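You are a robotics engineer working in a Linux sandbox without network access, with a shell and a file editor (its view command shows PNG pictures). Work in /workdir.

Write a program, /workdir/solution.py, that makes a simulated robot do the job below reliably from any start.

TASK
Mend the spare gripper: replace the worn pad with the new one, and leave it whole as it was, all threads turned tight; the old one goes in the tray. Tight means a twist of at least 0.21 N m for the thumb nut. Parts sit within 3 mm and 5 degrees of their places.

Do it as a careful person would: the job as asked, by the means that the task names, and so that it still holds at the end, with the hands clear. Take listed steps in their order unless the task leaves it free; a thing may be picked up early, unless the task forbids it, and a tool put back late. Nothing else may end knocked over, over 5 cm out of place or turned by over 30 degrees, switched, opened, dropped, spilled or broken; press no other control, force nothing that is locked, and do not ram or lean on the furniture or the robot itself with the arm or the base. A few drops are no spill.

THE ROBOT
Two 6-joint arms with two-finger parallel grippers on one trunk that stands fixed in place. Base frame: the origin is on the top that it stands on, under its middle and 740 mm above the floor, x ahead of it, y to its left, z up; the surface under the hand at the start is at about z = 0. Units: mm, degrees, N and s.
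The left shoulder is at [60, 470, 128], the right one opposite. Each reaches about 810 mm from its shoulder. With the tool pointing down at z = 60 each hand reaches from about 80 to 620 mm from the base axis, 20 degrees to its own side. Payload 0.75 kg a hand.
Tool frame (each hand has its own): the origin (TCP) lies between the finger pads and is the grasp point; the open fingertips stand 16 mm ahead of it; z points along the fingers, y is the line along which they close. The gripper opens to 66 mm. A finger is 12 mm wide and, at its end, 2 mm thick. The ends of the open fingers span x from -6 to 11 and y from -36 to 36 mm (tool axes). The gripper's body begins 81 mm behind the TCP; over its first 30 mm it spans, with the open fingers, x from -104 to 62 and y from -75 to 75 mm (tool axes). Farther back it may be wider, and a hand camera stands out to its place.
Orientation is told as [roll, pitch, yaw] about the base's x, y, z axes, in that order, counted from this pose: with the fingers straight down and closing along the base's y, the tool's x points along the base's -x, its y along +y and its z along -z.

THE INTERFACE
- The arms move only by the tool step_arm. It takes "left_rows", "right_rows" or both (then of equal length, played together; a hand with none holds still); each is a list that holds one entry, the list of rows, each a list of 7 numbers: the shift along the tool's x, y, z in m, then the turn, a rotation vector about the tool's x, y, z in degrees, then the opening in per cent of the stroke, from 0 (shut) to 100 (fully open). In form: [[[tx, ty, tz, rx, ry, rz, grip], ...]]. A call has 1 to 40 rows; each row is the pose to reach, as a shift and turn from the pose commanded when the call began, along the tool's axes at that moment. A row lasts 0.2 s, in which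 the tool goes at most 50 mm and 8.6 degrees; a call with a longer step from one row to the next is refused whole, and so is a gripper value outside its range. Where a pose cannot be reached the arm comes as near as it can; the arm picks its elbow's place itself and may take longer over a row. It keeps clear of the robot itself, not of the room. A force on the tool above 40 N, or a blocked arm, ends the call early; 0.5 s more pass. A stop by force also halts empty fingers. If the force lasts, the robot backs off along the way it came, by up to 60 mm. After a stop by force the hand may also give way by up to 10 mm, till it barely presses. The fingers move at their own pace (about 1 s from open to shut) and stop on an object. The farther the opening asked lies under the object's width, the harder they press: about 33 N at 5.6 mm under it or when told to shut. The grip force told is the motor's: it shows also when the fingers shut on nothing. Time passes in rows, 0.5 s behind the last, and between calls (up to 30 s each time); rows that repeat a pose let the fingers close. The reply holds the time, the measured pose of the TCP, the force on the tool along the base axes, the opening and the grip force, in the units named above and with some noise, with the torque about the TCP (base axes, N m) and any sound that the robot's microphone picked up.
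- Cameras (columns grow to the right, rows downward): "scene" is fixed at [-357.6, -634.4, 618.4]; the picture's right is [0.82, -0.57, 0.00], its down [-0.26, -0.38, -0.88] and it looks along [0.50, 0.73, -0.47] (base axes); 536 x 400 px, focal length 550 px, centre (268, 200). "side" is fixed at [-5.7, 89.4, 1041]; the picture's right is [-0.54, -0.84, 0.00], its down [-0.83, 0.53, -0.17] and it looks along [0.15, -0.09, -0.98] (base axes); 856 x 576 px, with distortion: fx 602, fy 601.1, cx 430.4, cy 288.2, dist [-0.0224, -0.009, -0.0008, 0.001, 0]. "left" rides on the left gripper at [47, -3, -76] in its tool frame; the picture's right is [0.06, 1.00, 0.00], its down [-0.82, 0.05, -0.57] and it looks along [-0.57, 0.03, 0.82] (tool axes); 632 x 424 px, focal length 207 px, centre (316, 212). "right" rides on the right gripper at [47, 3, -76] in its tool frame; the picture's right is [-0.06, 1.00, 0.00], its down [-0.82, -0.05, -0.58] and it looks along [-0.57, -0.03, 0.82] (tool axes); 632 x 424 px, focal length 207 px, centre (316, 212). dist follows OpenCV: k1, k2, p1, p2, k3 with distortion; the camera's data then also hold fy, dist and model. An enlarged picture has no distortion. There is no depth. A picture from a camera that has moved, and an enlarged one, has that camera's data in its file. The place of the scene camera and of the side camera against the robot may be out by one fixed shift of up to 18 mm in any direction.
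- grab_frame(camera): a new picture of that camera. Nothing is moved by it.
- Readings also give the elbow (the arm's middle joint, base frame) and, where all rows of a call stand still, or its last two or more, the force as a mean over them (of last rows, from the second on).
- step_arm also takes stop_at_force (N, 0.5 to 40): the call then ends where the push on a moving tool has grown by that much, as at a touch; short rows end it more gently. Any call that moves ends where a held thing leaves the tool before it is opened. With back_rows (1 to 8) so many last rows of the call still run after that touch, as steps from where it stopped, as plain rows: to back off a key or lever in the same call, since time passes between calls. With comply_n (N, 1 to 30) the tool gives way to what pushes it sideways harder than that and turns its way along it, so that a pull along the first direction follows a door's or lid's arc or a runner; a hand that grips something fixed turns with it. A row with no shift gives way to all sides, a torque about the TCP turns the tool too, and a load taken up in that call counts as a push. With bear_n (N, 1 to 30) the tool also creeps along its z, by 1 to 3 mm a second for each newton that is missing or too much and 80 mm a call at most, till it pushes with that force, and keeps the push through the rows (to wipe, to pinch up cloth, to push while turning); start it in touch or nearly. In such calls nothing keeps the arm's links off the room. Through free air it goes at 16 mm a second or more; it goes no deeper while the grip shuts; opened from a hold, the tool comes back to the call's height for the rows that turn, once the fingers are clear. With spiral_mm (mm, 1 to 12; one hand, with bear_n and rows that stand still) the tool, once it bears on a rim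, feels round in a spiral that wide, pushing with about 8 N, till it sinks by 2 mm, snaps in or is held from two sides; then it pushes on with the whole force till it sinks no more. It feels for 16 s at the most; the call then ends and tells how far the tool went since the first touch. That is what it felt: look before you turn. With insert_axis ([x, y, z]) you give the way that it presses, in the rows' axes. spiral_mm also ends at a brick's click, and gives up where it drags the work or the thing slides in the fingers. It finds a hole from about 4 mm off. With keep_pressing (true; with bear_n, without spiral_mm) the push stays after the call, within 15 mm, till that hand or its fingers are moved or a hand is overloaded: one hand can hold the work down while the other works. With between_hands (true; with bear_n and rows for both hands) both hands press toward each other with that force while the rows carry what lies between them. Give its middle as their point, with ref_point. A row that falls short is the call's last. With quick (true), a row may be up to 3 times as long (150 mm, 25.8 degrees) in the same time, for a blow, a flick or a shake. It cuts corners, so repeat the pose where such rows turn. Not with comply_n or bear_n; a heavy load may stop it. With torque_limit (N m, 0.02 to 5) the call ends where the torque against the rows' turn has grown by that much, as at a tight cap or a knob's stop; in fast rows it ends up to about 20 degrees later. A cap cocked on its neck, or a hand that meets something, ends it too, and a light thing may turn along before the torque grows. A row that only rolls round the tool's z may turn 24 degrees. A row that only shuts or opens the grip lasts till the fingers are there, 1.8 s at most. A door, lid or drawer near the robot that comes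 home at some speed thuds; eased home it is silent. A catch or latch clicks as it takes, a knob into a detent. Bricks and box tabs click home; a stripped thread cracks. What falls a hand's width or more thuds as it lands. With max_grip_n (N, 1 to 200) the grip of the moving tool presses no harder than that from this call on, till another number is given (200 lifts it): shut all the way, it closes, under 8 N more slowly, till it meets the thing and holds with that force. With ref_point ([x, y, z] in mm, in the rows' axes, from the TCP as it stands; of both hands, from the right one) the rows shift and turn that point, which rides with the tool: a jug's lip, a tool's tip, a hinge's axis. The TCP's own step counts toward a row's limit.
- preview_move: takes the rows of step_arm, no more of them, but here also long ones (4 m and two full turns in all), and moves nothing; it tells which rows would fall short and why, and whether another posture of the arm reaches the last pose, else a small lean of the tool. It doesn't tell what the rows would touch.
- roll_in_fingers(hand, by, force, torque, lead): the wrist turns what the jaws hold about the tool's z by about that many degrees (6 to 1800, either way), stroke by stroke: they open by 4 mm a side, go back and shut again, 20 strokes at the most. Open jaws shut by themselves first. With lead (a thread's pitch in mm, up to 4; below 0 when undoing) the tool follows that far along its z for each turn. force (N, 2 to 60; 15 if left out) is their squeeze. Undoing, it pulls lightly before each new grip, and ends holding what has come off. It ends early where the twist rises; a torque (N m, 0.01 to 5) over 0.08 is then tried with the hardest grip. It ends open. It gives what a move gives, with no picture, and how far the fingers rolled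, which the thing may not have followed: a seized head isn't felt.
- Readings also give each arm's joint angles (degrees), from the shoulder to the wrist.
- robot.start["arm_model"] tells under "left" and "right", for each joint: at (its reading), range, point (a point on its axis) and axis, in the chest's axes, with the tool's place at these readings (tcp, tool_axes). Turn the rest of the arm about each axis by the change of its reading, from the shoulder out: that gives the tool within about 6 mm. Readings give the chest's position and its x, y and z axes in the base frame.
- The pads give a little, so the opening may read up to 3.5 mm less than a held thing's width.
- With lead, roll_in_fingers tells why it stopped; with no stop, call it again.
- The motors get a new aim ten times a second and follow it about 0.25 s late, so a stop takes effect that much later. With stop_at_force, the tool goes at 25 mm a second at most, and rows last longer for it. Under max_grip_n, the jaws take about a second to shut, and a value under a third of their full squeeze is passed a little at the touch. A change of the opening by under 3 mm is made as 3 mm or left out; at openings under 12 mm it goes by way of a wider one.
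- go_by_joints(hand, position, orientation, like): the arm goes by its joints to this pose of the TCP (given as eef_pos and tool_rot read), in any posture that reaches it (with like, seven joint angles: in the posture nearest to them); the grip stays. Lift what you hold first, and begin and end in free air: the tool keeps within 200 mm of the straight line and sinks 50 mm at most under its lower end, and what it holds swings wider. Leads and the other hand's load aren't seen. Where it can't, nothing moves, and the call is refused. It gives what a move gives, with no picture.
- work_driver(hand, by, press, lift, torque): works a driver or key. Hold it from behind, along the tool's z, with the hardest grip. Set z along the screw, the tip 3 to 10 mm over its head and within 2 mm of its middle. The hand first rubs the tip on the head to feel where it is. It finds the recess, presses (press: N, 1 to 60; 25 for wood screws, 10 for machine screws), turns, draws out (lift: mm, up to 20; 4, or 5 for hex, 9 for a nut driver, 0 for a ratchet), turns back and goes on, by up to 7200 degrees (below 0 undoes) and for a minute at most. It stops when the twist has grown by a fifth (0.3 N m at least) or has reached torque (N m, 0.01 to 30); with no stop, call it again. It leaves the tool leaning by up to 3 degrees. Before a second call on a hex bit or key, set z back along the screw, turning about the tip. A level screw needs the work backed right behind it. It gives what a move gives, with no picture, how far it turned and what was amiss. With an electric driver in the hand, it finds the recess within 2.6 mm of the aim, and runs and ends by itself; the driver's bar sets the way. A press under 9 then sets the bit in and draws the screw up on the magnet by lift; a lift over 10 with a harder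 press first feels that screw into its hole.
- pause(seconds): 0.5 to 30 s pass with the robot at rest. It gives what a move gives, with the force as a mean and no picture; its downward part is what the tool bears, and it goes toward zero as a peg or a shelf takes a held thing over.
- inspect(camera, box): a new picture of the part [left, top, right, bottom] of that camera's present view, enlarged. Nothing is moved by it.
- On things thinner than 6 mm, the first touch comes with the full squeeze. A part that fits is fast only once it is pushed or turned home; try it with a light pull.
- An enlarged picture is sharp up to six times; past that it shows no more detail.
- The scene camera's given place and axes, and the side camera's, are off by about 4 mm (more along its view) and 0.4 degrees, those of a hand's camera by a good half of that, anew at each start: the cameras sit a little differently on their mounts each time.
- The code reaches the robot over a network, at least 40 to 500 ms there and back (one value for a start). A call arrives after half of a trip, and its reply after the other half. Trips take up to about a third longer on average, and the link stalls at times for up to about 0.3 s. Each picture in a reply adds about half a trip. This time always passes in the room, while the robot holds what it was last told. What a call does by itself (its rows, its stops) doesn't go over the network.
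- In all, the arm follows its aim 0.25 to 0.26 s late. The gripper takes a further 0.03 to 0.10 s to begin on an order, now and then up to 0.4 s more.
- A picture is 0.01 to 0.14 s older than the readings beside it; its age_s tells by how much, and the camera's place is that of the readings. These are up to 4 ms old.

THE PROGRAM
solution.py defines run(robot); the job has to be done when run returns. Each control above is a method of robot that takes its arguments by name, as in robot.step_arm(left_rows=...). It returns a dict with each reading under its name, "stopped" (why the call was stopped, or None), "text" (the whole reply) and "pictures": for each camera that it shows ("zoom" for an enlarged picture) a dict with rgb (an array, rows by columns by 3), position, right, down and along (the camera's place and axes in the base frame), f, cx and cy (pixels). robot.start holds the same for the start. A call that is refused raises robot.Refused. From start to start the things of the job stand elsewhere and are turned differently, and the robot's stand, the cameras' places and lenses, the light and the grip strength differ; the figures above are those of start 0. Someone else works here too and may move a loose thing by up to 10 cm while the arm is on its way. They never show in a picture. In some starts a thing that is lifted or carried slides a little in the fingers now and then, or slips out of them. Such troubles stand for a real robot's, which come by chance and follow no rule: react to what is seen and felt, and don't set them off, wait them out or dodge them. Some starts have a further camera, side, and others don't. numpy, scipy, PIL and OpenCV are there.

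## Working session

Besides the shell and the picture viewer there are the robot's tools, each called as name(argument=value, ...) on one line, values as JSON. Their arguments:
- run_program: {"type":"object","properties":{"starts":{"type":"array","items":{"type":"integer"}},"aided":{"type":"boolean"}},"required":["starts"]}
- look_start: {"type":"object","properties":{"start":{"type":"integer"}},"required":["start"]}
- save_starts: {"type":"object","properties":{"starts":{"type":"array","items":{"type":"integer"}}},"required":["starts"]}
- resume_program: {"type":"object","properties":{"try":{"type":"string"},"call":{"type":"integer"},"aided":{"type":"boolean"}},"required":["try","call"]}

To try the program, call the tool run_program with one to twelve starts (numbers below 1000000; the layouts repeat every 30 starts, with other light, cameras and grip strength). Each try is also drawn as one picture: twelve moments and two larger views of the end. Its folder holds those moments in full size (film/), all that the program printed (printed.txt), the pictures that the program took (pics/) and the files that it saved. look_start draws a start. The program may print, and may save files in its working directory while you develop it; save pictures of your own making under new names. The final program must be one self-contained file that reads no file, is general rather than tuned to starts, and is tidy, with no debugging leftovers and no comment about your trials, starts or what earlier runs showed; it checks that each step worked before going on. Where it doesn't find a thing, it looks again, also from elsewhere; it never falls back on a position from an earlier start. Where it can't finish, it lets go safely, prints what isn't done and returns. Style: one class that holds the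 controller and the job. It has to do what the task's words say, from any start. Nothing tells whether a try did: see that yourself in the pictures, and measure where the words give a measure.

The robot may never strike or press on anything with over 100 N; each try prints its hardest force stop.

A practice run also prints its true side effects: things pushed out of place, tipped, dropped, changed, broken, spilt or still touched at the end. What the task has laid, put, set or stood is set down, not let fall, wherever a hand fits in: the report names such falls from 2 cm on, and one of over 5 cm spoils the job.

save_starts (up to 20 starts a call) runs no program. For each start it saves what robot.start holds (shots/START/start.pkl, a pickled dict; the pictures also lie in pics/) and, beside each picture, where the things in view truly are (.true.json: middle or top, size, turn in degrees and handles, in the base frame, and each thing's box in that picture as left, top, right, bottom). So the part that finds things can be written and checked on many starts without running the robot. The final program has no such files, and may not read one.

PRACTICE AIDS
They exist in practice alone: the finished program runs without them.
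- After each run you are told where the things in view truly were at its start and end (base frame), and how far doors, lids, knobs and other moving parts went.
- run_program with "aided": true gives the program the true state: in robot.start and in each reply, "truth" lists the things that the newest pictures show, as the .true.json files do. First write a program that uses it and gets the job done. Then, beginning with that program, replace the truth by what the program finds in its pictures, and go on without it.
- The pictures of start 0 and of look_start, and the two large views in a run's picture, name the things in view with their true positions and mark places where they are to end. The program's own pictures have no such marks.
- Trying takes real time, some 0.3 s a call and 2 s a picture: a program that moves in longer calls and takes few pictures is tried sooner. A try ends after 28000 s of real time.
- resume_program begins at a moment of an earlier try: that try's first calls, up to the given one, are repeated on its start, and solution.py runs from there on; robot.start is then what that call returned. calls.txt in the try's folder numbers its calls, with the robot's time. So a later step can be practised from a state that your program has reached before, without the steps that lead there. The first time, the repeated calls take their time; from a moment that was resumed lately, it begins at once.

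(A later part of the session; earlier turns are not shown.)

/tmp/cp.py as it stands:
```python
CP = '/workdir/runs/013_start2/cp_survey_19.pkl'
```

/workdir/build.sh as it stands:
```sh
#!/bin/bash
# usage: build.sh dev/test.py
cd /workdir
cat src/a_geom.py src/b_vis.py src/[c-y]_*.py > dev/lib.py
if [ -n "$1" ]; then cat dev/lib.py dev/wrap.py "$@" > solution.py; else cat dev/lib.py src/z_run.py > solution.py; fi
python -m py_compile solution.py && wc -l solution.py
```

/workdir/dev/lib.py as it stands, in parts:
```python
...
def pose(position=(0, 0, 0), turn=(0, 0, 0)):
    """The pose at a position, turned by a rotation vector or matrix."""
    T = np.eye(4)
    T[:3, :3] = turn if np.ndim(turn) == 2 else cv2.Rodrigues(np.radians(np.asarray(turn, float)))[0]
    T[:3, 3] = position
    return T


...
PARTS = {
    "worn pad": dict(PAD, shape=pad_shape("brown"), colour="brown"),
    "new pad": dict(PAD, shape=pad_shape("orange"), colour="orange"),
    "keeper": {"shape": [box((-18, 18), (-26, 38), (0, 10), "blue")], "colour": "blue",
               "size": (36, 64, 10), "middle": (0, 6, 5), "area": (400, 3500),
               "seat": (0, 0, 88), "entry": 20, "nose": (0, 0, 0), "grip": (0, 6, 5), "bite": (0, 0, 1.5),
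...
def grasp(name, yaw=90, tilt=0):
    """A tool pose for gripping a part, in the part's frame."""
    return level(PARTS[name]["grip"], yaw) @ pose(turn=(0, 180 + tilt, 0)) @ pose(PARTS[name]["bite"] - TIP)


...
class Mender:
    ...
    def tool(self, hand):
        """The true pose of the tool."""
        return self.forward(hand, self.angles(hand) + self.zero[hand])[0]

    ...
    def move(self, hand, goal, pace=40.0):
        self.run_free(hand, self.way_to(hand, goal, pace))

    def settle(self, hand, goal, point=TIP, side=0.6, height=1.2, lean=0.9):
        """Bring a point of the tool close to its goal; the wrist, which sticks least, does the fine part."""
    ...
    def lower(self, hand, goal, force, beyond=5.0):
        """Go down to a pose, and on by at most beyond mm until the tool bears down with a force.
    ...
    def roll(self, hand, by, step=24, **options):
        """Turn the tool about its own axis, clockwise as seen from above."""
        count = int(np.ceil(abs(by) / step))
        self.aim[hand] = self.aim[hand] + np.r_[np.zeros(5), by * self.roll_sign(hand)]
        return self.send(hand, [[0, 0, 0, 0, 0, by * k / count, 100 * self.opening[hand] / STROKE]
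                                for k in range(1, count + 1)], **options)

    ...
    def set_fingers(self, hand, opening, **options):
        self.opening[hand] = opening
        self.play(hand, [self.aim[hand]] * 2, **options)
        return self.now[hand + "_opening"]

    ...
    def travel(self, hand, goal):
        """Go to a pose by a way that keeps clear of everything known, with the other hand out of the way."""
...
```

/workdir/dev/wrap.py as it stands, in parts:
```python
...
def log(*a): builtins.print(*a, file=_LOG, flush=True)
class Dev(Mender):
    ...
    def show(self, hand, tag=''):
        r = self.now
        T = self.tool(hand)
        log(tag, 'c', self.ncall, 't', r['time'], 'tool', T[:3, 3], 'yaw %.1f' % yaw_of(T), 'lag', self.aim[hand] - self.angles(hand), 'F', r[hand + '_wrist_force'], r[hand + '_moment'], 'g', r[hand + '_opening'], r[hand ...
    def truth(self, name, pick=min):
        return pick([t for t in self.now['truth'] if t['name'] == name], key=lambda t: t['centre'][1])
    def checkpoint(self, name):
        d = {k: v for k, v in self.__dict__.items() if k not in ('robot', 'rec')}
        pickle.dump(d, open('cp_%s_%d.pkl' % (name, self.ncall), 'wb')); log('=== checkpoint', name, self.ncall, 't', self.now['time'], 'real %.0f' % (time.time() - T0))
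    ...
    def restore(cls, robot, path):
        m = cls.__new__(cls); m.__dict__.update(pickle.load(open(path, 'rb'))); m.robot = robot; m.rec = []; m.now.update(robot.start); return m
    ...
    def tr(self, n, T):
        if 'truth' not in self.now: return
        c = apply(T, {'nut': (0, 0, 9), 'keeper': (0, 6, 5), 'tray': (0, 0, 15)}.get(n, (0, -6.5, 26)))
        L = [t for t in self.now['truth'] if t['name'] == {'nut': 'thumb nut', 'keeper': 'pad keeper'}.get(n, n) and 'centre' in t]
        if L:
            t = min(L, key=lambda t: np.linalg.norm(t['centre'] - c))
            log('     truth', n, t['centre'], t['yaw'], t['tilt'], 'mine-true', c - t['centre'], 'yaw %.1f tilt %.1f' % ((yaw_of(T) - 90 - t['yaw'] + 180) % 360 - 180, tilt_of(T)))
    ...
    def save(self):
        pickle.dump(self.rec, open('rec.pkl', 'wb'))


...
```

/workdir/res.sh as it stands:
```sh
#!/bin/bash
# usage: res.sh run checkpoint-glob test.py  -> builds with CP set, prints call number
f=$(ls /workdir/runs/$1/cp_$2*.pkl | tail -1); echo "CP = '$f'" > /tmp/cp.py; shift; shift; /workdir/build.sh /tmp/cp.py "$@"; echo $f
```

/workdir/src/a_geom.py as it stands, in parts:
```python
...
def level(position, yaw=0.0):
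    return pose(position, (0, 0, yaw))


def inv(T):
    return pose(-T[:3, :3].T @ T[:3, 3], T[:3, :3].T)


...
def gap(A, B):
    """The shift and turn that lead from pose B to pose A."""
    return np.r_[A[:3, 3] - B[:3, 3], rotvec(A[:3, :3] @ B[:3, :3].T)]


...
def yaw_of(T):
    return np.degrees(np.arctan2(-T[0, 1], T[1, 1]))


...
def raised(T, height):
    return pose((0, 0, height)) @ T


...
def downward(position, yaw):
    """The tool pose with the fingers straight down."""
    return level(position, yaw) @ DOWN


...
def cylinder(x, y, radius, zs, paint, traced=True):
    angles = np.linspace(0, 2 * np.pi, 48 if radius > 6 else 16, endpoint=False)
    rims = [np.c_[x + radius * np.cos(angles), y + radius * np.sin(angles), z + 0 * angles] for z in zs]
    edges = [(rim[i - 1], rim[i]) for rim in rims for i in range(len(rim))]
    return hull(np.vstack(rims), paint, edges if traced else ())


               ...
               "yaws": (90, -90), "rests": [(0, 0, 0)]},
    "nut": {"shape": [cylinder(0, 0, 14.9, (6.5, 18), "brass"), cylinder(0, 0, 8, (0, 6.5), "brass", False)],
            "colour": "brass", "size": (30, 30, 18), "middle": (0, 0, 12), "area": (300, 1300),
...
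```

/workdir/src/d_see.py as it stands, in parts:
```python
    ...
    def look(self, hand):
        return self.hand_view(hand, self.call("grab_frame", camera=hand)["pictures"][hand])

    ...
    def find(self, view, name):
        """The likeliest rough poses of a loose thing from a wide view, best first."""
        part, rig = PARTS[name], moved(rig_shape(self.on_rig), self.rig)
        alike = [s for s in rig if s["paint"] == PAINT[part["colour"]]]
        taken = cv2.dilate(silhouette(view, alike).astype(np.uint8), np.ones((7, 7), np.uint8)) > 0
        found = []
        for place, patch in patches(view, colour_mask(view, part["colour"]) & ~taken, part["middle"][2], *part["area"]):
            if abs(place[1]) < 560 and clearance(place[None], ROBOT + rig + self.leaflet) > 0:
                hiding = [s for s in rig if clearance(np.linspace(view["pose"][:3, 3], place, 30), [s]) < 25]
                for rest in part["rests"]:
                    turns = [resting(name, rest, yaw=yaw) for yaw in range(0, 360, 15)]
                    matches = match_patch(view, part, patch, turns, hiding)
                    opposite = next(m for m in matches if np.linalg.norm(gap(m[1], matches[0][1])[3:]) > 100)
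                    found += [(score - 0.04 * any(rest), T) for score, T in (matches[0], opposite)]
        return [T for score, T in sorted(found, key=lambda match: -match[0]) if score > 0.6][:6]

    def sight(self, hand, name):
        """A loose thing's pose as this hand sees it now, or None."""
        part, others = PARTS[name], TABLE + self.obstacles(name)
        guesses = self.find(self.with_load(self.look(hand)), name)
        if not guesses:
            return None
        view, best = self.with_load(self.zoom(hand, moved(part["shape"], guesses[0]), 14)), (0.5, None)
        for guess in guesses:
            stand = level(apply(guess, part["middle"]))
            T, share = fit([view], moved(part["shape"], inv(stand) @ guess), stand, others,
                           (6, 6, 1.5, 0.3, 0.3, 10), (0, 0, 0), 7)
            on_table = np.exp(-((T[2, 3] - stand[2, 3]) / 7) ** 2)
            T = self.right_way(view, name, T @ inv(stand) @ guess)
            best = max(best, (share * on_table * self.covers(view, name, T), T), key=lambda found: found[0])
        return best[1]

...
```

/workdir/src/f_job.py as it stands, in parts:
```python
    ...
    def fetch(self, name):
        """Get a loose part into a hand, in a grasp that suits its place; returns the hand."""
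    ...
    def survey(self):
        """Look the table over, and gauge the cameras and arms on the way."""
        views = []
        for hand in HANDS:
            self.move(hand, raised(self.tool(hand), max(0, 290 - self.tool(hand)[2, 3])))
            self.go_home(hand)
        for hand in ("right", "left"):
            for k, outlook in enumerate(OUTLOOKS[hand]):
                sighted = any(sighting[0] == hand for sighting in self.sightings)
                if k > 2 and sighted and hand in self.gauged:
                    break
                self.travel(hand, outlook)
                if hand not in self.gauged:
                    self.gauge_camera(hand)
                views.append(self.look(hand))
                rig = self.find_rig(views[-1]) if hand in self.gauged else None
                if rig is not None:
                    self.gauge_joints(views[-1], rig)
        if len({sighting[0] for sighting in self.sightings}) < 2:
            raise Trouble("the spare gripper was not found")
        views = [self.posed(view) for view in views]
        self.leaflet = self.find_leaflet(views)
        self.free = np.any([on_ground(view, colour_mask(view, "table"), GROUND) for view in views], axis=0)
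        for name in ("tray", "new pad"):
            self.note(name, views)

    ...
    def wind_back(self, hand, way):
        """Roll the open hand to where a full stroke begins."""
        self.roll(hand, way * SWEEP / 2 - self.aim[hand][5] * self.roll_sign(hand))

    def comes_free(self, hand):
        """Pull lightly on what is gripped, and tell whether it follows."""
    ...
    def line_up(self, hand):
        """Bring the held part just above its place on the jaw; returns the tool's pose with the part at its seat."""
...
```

View /tmp/m.png

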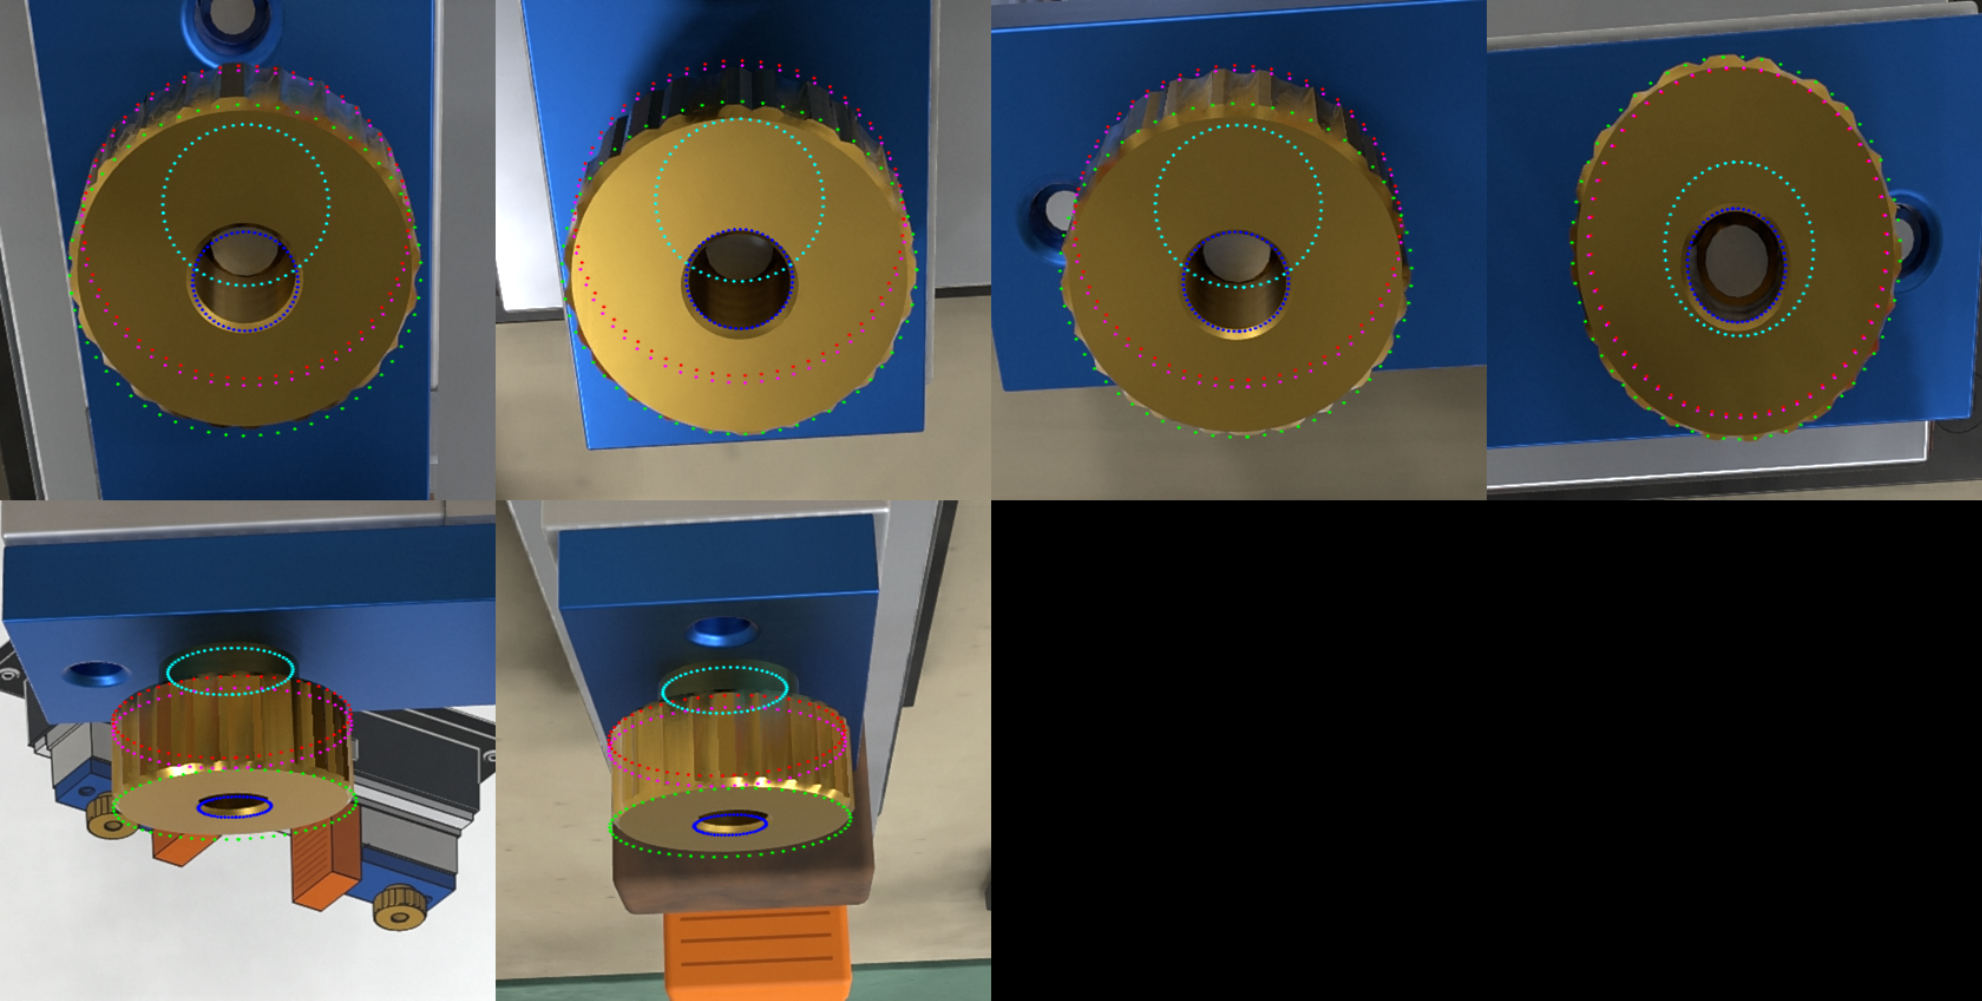

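```bash
cd /workdir && python - <<'E'
s=open('src/a_geom.py').read()
s=s.replace('''[cylinder(0, 0, 14.9, (6.5, 18), "brass"), cylinder(0, 0, 8, (0, 6.5), "brass", False)],''','''[cylinder(0, 0, 14.7, (6.6, 17.5), "brass"), cylinder(0, 0, 8.5, (0, 6.6), "brass", False)],''')
open('src/a_geom.py','w').write(s)
s=open('src/f_job.py').read()
s=s.replace('''            self.move(hand, raised(self.tool(hand), max(0, 290 - self.tool(hand)[2, 3])))
''','')
open('src/f_job.py','w').write(s)
s=open('src/d_see.py').read()
s=s.replace("(6, 6, 1.5, 0.3, 0.3, 10)","(6, 6, 4, 0.3, 0.3, 10)")
open('src/d_see.py','w').write(s)
s=open('src/b_vis.py').read()
open('src/b_vis.py','w').write(s)
s=open('src/d_see.py').read()
s=s.replace('''                    opposite = next(m for m in matches if np.linalg.norm(gap(m[1], matches[0][1])[3:]) > 100)
                    found += [(score - 0.04 * any(rest), T) for score, T in (matches[0], opposite)]''','''                    opposite = [m for m in matches if "pad" in name and np.linalg.norm(gap(m[1], matches[0][1])[3:]) > 100]
                    found += [(score - 0.04 * any(rest), T) for score, T in matches[:1] + opposite[:1]]''')
open('src/d_see.py','w').write(s)
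E
cat > dev/t8.py <<'E'
def run(robot):
    m = Dev.restore(robot, CP); h = 'right'
    try:
        h = m.fetch('nut'); m.checkpoint('gotnut')
        n, ih = m.held[h]
        m.travel(h, m.rig @ downward((0, 0, 150), 90))
        m.wind_back(h, -1); m.show(h)
        ih = m.held[h][1]
        turn = yaw_of(inv(m.rig) @ m.tool(h) @ ih)
        m.held[h] = n, ih @ level((0, 0, 0), -turn)
        goal = m.line_up(h); m.checkpoint('lined'); m.show(h)
        a = m.lower(h, raised(goal, 8.5), 4, 6); m.show(h); m.tr('nut', m.tool(h) @ m.held[h][1]); m.checkpoint('onstud')
        for k in range(5):
            m.roll(h, 60, 12); m.show(h)
        m.look(h); m.tr('nut', m.tool(h) @ m.held[h][1])
        log('free', m.comes_free(h)); m.show(h); m.checkpoint('started')
    finally: m.save()
E
./res.sh 013_start2 fitted dev/t8.py
```

```text
1261 solution.py
/workdir/runs/013_start2/cp_fitted_178.pkl
```

resume_program(try="013_start2", call=178, aided=true)

```text
start 2: the program ran to its end; ended at 353 s after 27 calls; force stops 0; side effects: grip nut right is still touched; picture: runs/015_start2/film.png
truly, at the start (base frame, mm): finger pad middle [270.0, 124.0, 88.0], turned 90.0 degrees; pad keeper middle [270.0, 162.0, 93.0], turned 90.0 degrees; new pad middle [135.0, 52.0, 26.0], turned -46.0 degrees; pad keeper middle [270.0, -22.0, 93.0], turned -90.0 degrees; thumb nut middle [270.0, 168.0, 107.0], turned -90.0 degrees; thumb nut middle [270.0, -28.0, 107.0], turned -90.0 degrees; worn pad middle [270.0, 16.0, 88.0], turned -90.0 degrees; scrap tray top [151.0, -179.0, 4.0], turned -89.0 degrees; leaflet middle [469.0, -28.0, 133.0], turned -91.0 degrees; tray middle [151.0, -179.0, 15.0], turned -89.0 degrees
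truly, at the end (base frame, mm): finger pad middle [270.0, 124.0, 88.0], turned 90.0 degrees; pad keeper middle [270.0, 162.0, 93.0], turned 90.0 degrees; new pad middle [270.0, 16.0, 88.0], turned -90.0 degrees; pad keeper middle [270.0, -22.0, 93.0], turned -90.0 degrees; thumb nut middle [270.0, 168.0, 107.0], turned -90.0 degrees; thumb nut middle [270.0, -28.0, 114.0], turned -160.0 degrees; worn pad middle [144.0, -176.0, 30.0], turned -178.0 degrees; scrap tray top [151.0, -179.0, 4.0], turned -89.0 degrees; leaflet middle [469.0, -28.0, 133.0], turned -91.0 degrees; tray middle [151.0, -179.0, 15.0], turned -89.0 degrees
```

```bash
cd /workdir && cut -c1-200 runs/015_start2/log.txt
```

```text
  fit 1 share 0.66 moved [-0.25 -0.26  1.38  0.    0.    0.  ] at [140.57 -58.25   6.88] yaw 0.0 tilt 0.0
  fit 2 share 0.88 moved [-0.44 -0.14 -0.63  0.    0.   -0.  ] at [140.09 -60.38  11.37] yaw -0.0 tilt 0.0
  fit 3 share 0.48 moved [-0.   -0.91 -0.25  0.    0.   -0.96] at [139.99 -61.28  14.32] yaw -1.0 tilt 0.0
  fit 4 share 0.42 moved [-0.42  0.8  -1.18  0.    0.    2.58] at [139.99 -59.52  13.52] yaw 2.6 tilt 0.0
  settle 2 [ 0.41 -0.04  1.03  0.19 -0.3   0.17]
  fit 5 share 0.92 moved [-0.   -0.42 -0.66 -0.03 -0.06 -0.  ] at [139.48 -58.81  40.53] yaw 0.0 tilt 0.4
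  held nut [-0.03 -2.33  7.63] tool z in part [-0.01 -0.   -1.  ] open 28.4
     truth nut [134.0, -59.0, 51.0] 13.0 0 mine-true [ 5.48  0.13 -1.47] yaw -103.0 tilt 0.4
=== checkpoint gotnut 188 t 331.3 real 351
 c 190 t 336.1 tool [273.45 -21.65 148.47] yaw -145.0 lag [-0.48  0.28 -0.43  0.17  0.21 -0.75] F [-1.7, -1.8, -1.6] [-0.01, -0.04, -0.03] g 28.4 32.9 None
  fit 6 share 0.83 moved [-0.07 -0.33  0.32  0.16  0.02  0.19] at [274.18 -23.87   0.24] yaw 0.5 tilt 0.2
  fit 7 share 0.75 moved [-0.01  0.01  0.05  0.02 -0.38  0.01] at [274.79 -23.82   0.29] yaw 0.5 tilt 0.4
  zero right [ 0.13 -0.66  0.23  2.12 -3.27 -1.42] rig [274.09 -23.93] 0.33
  fit 8 share 0.94 moved [ 0.04 -0.08  0.28  0.15  0.47  0.02] at [273.3  -23.69 118.43] yaw 0.6 tilt 1.0
  held nut [1.89 1.39 7.36] tool z in part [ 0.01 -0.01 -1.  ] open 28.4
     truth nut [269.0, -27.0, 127.0] 138.0 1 mine-true [4.45 3.27 0.43] yaw 132.6 tilt 1.0
  settle 1 [-0.04 -0.34 -0.52  0.1   0.34  0.1 ]
=== checkpoint lined 196 t 341.4 real 371
 c 196 t 341.4 tool [272.98 -24.17 135.07] yaw -144.9 lag [-0.16 -0.13 -0.36  0.15  0.31 -0.3 ] F [-0.1, 0.5, -0.1] [0.03, 0.02, 0.02] g 28.4 33.1 None
  lower 1 above 1.5 [ 0.43 -1.21 -1.55 -0.38 -0.19 -0.06] F [-1.2, 0.8, 7.9] None
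 c 197 t 342.9 tool [272.65 -23.34 131.6 ] yaw -144.8 lag [-0.52  0.64  0.38  0.39  0.03 -0.4 ] F [-1.2, 0.8, 7.9] [-0.1, 0.0, -0.07] g 28.4 33.5 None
     truth nut [269.0, -26.0, 117.0] 139.0 1 mine-true [4.56 3.08 0.28] yaw 131.6 tilt 0.5
=== checkpoint onstud 197 t 342.9 real 373
 c 198 t 344.5 tool [273.71 -24.71 129.45] yaw 155.9 lag [-0.3   0.52  0.16  0.31  0.06  0.49] F [0.0, 1.1, 4.3] [-0.27, 0.1, 0.08] g 28.1 33.1 None
 c 199 t 346.1 tool [274.02 -24.51 129.16] yaw 96.1 lag [-0.25  0.45  0.23  0.26  0.06  0.75] F [1.3, 1.7, 6.7] [-0.23, 0.2, 0.08] g 28.1 33.5 None
 c 200 t 347.7 tool [274.43 -24.7  128.77] yaw 35.9 lag [-0.2   0.47  0.12  0.25  0.17  0.63] F [0.8, 0.8, 5.6] [-0.2, 0.07, 0.05] g 28.1 33.4 None
 c 201 t 349.2 tool [274.43 -25.1  128.45] yaw -24.2 lag [-0.21  0.53 -0.04  0.32  0.26  0.46] F [0.0, 0.5, 5.2] [-0.24, 0.15, 0.0] g 28.1 33.5 None
 c 202 t 350.8 tool [274.34 -25.1  128.26] yaw -84.1 lag [-0.17  0.47  0.02  0.17  0.19  0.64] F [0.8, 0.8, 4.2] [-0.15, 0.26, 0.06] g 28.1 32.9 None
     truth nut [270.0, -28.0, 114.0] -160.0 0 mine-true [ 4.51  3.66 -0.08] yaw 131.2 tilt 0.6
free False
 c 205 t 353.0 tool [274.36 -25.09 128.26] yaw -84.5 lag [-0.12  0.42  0.11  0.06  0.09  0.29] F [-0.6, -0.9, 3.5] [-0.11, 0.05, 0.03] g 28.1 33.3 None
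=== checkpoint started 205 t 353.0 real 391
```

```bash
cd /workdir && cat > dev/t9.py <<'E'
def run(robot):
    m = Dev.restore(robot, CP); h = 'right'
    try:
        hold = pose(PARTS['nut']['seat']) @ grasp('nut'); rig = m.rig
        m.held = {}; m.on_rig.append('nut')
        for k in range(9):
            m.set_fingers(h, 42); m.wind_back(h, -1)
            rise = max(7 - k * 1.04, 0)
            m.settle(h, rig @ downward((0, 0, hold[2, 3] + rise), yaw_of(inv(rig) @ m.tool(h))), side=1.5)
            m.set_fingers(h, 0); m.show(h, 'gripped')
            if k == 6: m.checkpoint('near')
            s = m.roll(h, 300, 24 if k < 6 else 8, torque_limit=0.12); m.show(h, 'rolled'); log(m.truth('thumb nut'))
            if s: log(m.now['text']); break
        m.checkpoint('snug')
        for k in range(22):
            s = m.roll(h, 3, 3); m.show(h); log(m.truth('thumb nut')['yaw'])
        log(m.now['text'])
    finally: m.save()
E
./res.sh 015_start2 started dev/t9.py; tail -2 runs/015_start2/calls.txt
```

```text
1262 solution.py
/workdir/runs/015_start2/cp_started_205.pkl
204 352.2 s step_arm
205 353.0 s step_arm
```

resume_program(try="015_start2", call=205, aided=true)

```text
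start 2: the program ran to its end; ended at 448 s after 59 calls; force stops 0; side effects: grip nut right is still touched; picture: runs/016_start2/film.png
truly, at the start (base frame, mm): finger pad middle [270.0, 124.0, 88.0], turned 90.0 degrees; pad keeper middle [270.0, 162.0, 93.0], turned 90.0 degrees; new pad middle [135.0, 52.0, 26.0], turned -46.0 degrees; pad keeper middle [270.0, -22.0, 93.0], turned -90.0 degrees; thumb nut middle [270.0, 168.0, 107.0], turned -90.0 degrees; thumb nut middle [270.0, -28.0, 107.0], turned -90.0 degrees; worn pad middle [270.0, 16.0, 88.0], turned -90.0 degrees; scrap tray top [151.0, -179.0, 4.0], turned -89.0 degrees; leaflet middle [469.0, -28.0, 133.0], turned -91.0 degrees; tray middle [151.0, -179.0, 15.0], turned -89.0 degrees
truly, at the end (base frame, mm): finger pad middle [270.0, 124.0, 88.0], turned 90.0 degrees; pad keeper middle [270.0, 162.0, 93.0], turned 90.0 degrees; new pad middle [270.0, 16.0, 88.0], turned -90.0 degrees; pad keeper middle [270.0, -22.0, 93.0], turned -90.0 degrees; thumb nut middle [270.0, 168.0, 107.0], turned -90.0 degrees; thumb nut middle [270.0, -28.0, 107.0], turned 83.0 degrees; worn pad middle [144.0, -176.0, 30.0], turned -178.0 degrees; scrap tray top [151.0, -179.0, 4.0], turned -89.0 degrees; leaflet middle [469.0, -28.0, 133.0], turned -91.0 degrees; tray middle [151.0, -179.0, 15.0], turned -89.0 degrees
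```

```bash
cd /workdir && cut -c1-420 runs/016_start2/log.txt
```

```text
  settle 1 [ 1.08 -1.03 -0.79  0.05 -0.09 -0.23]
gripped c 209 t 359.7 tool [274.71 -24.48 129.75] yaw -145.1 lag [ 0.05  0.43 -0.45  0.39 -0.25 -0.02] F [-2.1, -4.6, 3.0] [-0.17, 0.02, 0.01] g 28.1 32.7 None
rolled c 210 t 364.1 tool [274.32 -24.47 128.74] yaw -84.4 lag [ 0.1   0.27 -0.39  0.18 -0.39  0.74] F [-1.0, -3.9, 0.1] [-0.02, 0.29, 0.06] g 28.1 32.7 None
{'name': 'thumb nut', 'centre': [270.0, -28.0, 113.0], 'size': [30.0, 30.0, 18.0], 'yaw': -99.0, 'tilt': 0, 'foot_top_z': [104.0, 122.0]}
  settle 2 [-1.23 -0.   -0.78 -0.15  0.05 -0.29]
gripped c 215 t 372.1 tool [275.5  -24.28 128.44] yaw -144.9 lag [ 0.26 -0.68 -0.05  0.33  0.39  0.18] F [3.4, 4.9, -0.1] [0.09, -0.05, 0.0] g 28.1 33.0 None
rolled c 216 t 376.1 tool [273.86 -23.59 127.66] yaw -84.2 lag [ 0.07 -0.61 -0.32  0.3   0.66  0.63] F [4.3, 5.7, 0.6] [-0.11, 0.17, 0.06] g 28.1 33.3 None
{'name': 'thumb nut', 'centre': [270.0, -28.0, 112.0], 'size': [30.0, 30.0, 18.0], 'yaw': -39.0, 'tilt': 0, 'foot_top_z': [102.0, 121.0]}
  settle 1 [-0.96 -0.37  0.8  -0.04  0.23 -0.12]
gripped c 220 t 382.9 tool [275.52 -23.66 126.22] yaw -145.1 lag [-0.4   0.37 -0.52  0.21  0.26  0.08] F [-2.8, -3.6, 0.7] [-0.05, -0.07, 0.01] g 28.1 32.2 None
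rolled c 221 t 387.2 tool [274.02 -23.25 125.14] yaw -84.6 lag [-0.43  0.28 -0.57 -0.17  0.22  0.61] F [-1.5, -0.8, 0.4] [0.06, 0.29, 0.04] g 28.1 33.1 None
{'name': 'thumb nut', 'centre': [270.0, -28.0, 110.0], 'size': [30.0, 30.0, 18.0], 'yaw': 21.0, 'tilt': 0, 'foot_top_z': [101.0, 119.0]}
  settle 1 [-0.02  0.81 -0.14  0.27 -0.42 -0.02]
gripped c 225 t 394.1 tool [274.86 -24.65 125.6 ] yaw -145.3 lag [ 0.01 -0.11 -0.47  0.45  0.5  -0.02] F [1.3, 1.9, 2.3] [-0.15, -0.07, -0.01] g 28.1 33.0 None
rolled c 226 t 397.8 tool [274.16 -24.34 124.91] yaw -84.8 lag [-0.01 -0.18 -0.49  0.29  0.5   0.47] F [1.5, 2.4, -0.4] [0.04, 0.19, 0.1] g 28.1 32.7 None
{'name': 'thumb nut', 'centre': [270.0, -28.0, 109.0], 'size': [30.0, 30.0, 18.0], 'yaw': 81.0, 'tilt': 0, 'foot_top_z': [100.0, 118.0]}
  settle 1 [-0.53 -1.27 -1.15 -0.32 -0.45 -0.17]
gripped c 230 t 404.3 tool [275.98 -23.75 125.99] yaw -145.5 lag [-0.03 -0.19 -0.23  0.53  0.36  0.03] F [-0.5, 0.4, 0.2] [-0.1, -0.03, -0.01] g 28.1 32.9 None
rolled c 231 t 408.4 tool [274.17 -22.84 125.22] yaw -85.1 lag [-0.12 -0.28 -0.22  0.18  0.34  0.38] F [0.4, 0.7, 0.9] [0.04, 0.22, 0.05] g 28.1 33.0 None
{'name': 'thumb nut', 'centre': [270.0, -28.0, 108.0], 'size': [30.0, 30.0, 18.0], 'yaw': 142.0, 'tilt': 0, 'foot_top_z': [99.0, 117.0]}
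  settle 2 [ 0.62  0.08 -0.77  0.13 -0.05  0.18]
gripped c 236 t 416.3 tool [274.11 -25.05 122.81] yaw -145.2 lag [-0.08 -0.21  0.43  0.43  0.17  0.11] F [1.1, 1.0, 3.1] [-0.13, -0.06, 0.02] g 28.4 33.1 None
rolled c 237 t 419.5 tool [274.33 -25.34 122.15] yaw -84.5 lag [ 0.01 -0.12  0.15  0.29  0.44  0.92] F [1.6, 1.9, -0.7] [0.04, 0.27, 0.0] g 28.4 32.4 None
{'name': 'thumb nut', 'centre': [270.0, -28.0, 107.0], 'size': [30.0, 30.0, 18.0], 'yaw': -158.0, 'tilt': 0, 'foot_top_z': [98.0, 116.0]}
  settle 1 [ 0.21  0.72  0.87  0.02 -0.19 -0.07]
gripped c 241 t 426.4 tool [274.35 -24.74 122.  ] yaw -144.7 lag [-0.12 -0.27 -0.72  0.33  0.36 -0.06] F [0.8, 1.1, 0.3] [-0.12, -0.02, 0.0] g 28.1 33.0 None
=== checkpoint near 241 t 426.4 real 150
  STOP 242 stopped in row 14 (right hand): the torque grew by the amount asked; the commanded pose is now the measured one [-1.1, -0.2, -0.1]
rolled c 242 t 430.1 tool [274.25 -25.04 121.97] yaw 118.3 lag [0. 0. 0. 0. 0. 0.] F [-1.1, -0.2, -0.1] [0.02, -0.2, -0.18] g 28.1 33.0 stopped in row 14 (right hand): the torque grew by the amount asked; the commanded pose is now the measured one
{'name': 'thumb nut', 'centre': [270.0, -28.0, 107.0], 'size': [30.0, 30.0, 18.0], 'yaw': 104.0, 'tilt': 0, 'foot_top_z': [98.0, 116.0]}
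time: 430.1
left_eef_pos: [217.7, 340.7, 328.2]
left_tool_rot: [0.1, 0.1, 1.7]
left_wrist_force: [0.7, 0.2, 0.3]
left_moment: [0.01, 0.01, 0.0]
left_opening: 66.0
left_finger_force: 0.0
left_joint angles: [39.4, -25.8, 0.0, 95.6, 0.0, 110.4, 41.0]
left_elbow: [-0.1, 519.0, 424.1]
right_eef_pos: [277.3, -38.2, 118.0]
right_tool_rot: [1.9, 3.9, 117.0]
right_wrist_force: [-1.1, -0.2, -0.1]
right_moment: [0.02, -0.2, -0.18]
right_opening: 28.1
right_finger_force: 33.0
right_joint angles: [64.1, 29.6, 0.0, 68.5, -2.0, 85.7, -52.6]
right_elbow: [147.0, -290.0, 359.1]
right joints allow a turn about the tool's z of: [220.0, -120.0]
chest position: [-0.1, 0.0, 127.7]
chest axes: [[1.0, 0.0, 0.0], [0.0, 1.0, 0.0], [0.0, 0.0, 1.0]]
stopped in row 14 (right hand): the torque grew by the amount asked; the commanded pose is now the measured one
=== checkpoint snug 242 t 430.1 real 158
 c 243 t 430.9 tool [274.24 -25.04 121.97] yaw 116.5 lag [-0.03  0.02 -0.04  0.08  0.05  1.16] F [-0.4, -0.6, 1.6] [0.01, 0.01, 0.17] g 28.1 32.8 None
103.0
 c 244 t 431.8 tool [274.14 -25.04 121.98] yaw 113.6 lag [-0.02  0.07 -0.12  0.02  0.13  1.29] F [1.8, -0.3, 1.3] [-0.07, 0.19, 0.22] g 28.1 33.1 None
100.0
 c 245 t 432.6 tool [274.14 -25.04 121.98] yaw 110.9 lag [-0.03  0.06 -0.1   0.04  0.1   1.58] F [0.3, 0.2, 0.6] [-0.07, 0.18, 0.29] g 28.1 33.4 None
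97.0
 c 246 t 433.4 tool [274.14 -25.04 121.87] yaw 107.7 lag [-0.03  0.02 -0.05  0.04  0.05  1.39] F [1.7, 0.2, 0.9] [-0.03, 0.16, 0.34] g 28.1 33.2 None
94.0
 c 247 t 434.1 tool [274.14 -25.04 121.88] yaw 105.0 lag [-0.02  0.05 -0.1   0.01  0.1   1.71] F [0.7, 0.7, 0.4] [-0.07, 0.09, 0.41] g 28.1 32.7 None
91.0
 c 248 t 435.1 tool [274.25 -24.94 121.89] yaw 102.0 lag [ 0.01  0.03 -0.07 -0.03  0.11  1.75] F [1.2, 0.5, 1.1] [-0.04, 0.05, 0.47] g 28.4 33.4 None
89.0
 c 249 t 435.9 tool [274.24 -25.04 121.87] yaw 99.2 lag [-0.03  0.05 -0.1   0.08  0.11  1.9 ] F [1.3, -0.3, 1.1] [0.01, 0.05, 0.5] g 28.4 33.2 None
87.0
 c 250 t 436.8 tool [274.24 -25.24 121.88] yaw 96.2 lag [-0.01  0.09 -0.16  0.05  0.14  1.94] F [0.4, -1.6, 1.7] [0.04, 0.01, 0.6] g 28.4 33.4 None
85.0
 c 251 t 437.6 tool [274.55 -25.84 121.73] yaw 93.2 lag [ 0.02  0.03 -0.1   0.12 -0.06  1.97] F [0.2, -2.5, 2.0] [0.0, 0.06, 0.53] g 28.7 33.3 None
85.0
 c 252 t 438.4 tool [274.44 -26.44 121.47] yaw 90.1 lag [-0.01  0.03 -0.14  0.26 -0.18  1.84] F [-0.9, -3.0, 2.7] [0.05, 0.01, 0.51] g 28.7 32.6 None
85.0
 c 253 t 439.1 tool [274.44 -27.04 121.52] yaw 87.0 lag [ 0.01 -0.03 -0.04  0.28 -0.45  1.67] F [-1.5, -4.6, 0.7] [0.05, -0.03, 0.43] g 29.0 33.1 None
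85.0
 c 254 t 439.9 tool [274.06 -27.74 121.59] yaw 83.6 lag [ 0.06  0.   -0.08  0.14 -0.63  1.35] F [-1.6, -6.6, 3.0] [0.03, -0.14, 0.24] g 28.4 33.2 None
84.0
 c 255 t 440.7 tool [273.76 -28.44 121.66] yaw 80.7 lag [ 0.07  0.06 -0.17  0.13 -0.75  1.47] F [-2.8, -7.2, 5.2] [0.02, 0.05, 0.29] g 28.4 33.5 None
84.0
 c 256 t 441.5 tool [273.35 -28.84 121.73] yaw 77.9 lag [ 0.06  0.06 -0.16  0.11 -0.91  1.67] F [-3.2, -7.1, 2.3] [-0.01, 0.05, 0.34] g 28.1 33.1 None
84.0
 c 257 t 442.3 tool [272.75 -29.55 121.69] yaw 74.9 lag [ 0.05  0.13 -0.28  0.06 -1.03  1.68] F [-2.7, -7.5, 5.5] [-0.06, 0.13, 0.48] g 28.1 32.6 None
84.0
 c 258 t 443.1 tool [272.45 -30.05 121.65] yaw 71.8 lag [ 0.03  0.13 -0.29  0.09 -1.19  1.57] F [-3.6, -10.2, 4.8] [0.07, 0.13, 0.52] g 28.1 33.1 None
84.0
 c 259 t 443.9 tool [272.04 -30.45 121.83] yaw 68.5 lag [ 0.01  0.18 -0.34  0.08 -1.28  1.27] F [-3.6, -6.9, 1.4] [-0.18, 0.04, 0.22] g 28.1 32.9 None
84.0
 c 260 t 444.7 tool [272.34 -29.35 121.68] yaw 65.4 lag [-0.02  0.08 -0.2   0.09 -1.13  1.15] F [-2.4, -7.0, -0.4] [-0.08, 0.16, 0.27] g 28.1 33.5 None
84.0
 c 261 t 445.5 tool [272.43 -28.75 121.41] yaw 62.5 lag [-0.06  0.08 -0.26  0.14 -0.9   1.2 ] F [-1.5, -4.6, 0.4] [-0.07, 0.16, 0.4] g 28.1 33.0 None
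84.0
 c 262 t 446.3 tool [272.04 -28.85 121.41] yaw 59.6 lag [-0.03  0.06 -0.21 -0.01 -1.02  1.35] F [-3.8, -8.4, 4.9] [0.02, 0.09, 0.25] g 28.1 33.0 None
84.0
 c 263 t 447.1 tool [271.62 -29.15 121.77] yaw 57.1 lag [-0.09  0.07 -0.16  0.05 -1.21  1.71] F [-5.1, -10.5, 4.2] [0.05, 0.14, 0.44] g 27.7 33.2 None
84.0
 c 264 t 447.9 tool [270.72 -29.66 121.65] yaw 53.8 lag [-0.11  0.13 -0.3  -0.06 -1.29  1.4 ] F [-6.1, -9.9, 3.8] [0.06, 0.0, 0.18] g 27.4 32.6 None
83.0
time: 447.9
left_eef_pos: [217.7, 340.7, 328.2]
left_tool_rot: [0.1, 0.1, 1.7]
left_wrist_force: [0.4, -0.8, -0.8]
left_moment: [0.03, 0.01, 0.03]
left_opening: 66.0
left_finger_force: 0.0
left_joint angles: [39.4, -25.8, 0.0, 95.6, 0.0, 110.4, 41.0]
left_elbow: [-0.1, 519.0, 424.1]
right_eef_pos: [273.8, -42.8, 118.0]
right_tool_rot: [-3.0, 4.8, 52.3]
right_wrist_force: [-6.1, -9.9, 3.8]
right_moment: [0.06, 0.0, 0.18]
right_opening: 27.4
right_finger_force: 32.6
right_joint angles: [64.2, 29.5, 0.0, 68.7, -1.9, 87.1, 11.9]
right_elbow: [147.0, -289.9, 359.9]
right joints allow a turn about the tool's z of: [160.0, -180.0]
chest position: [-0.1, 0.0, 127.7]
chest axes: [[1.0, 0.0, 0.0], [0.0, 1.0, 0.0], [0.0, 0.0, 1.0]]
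```

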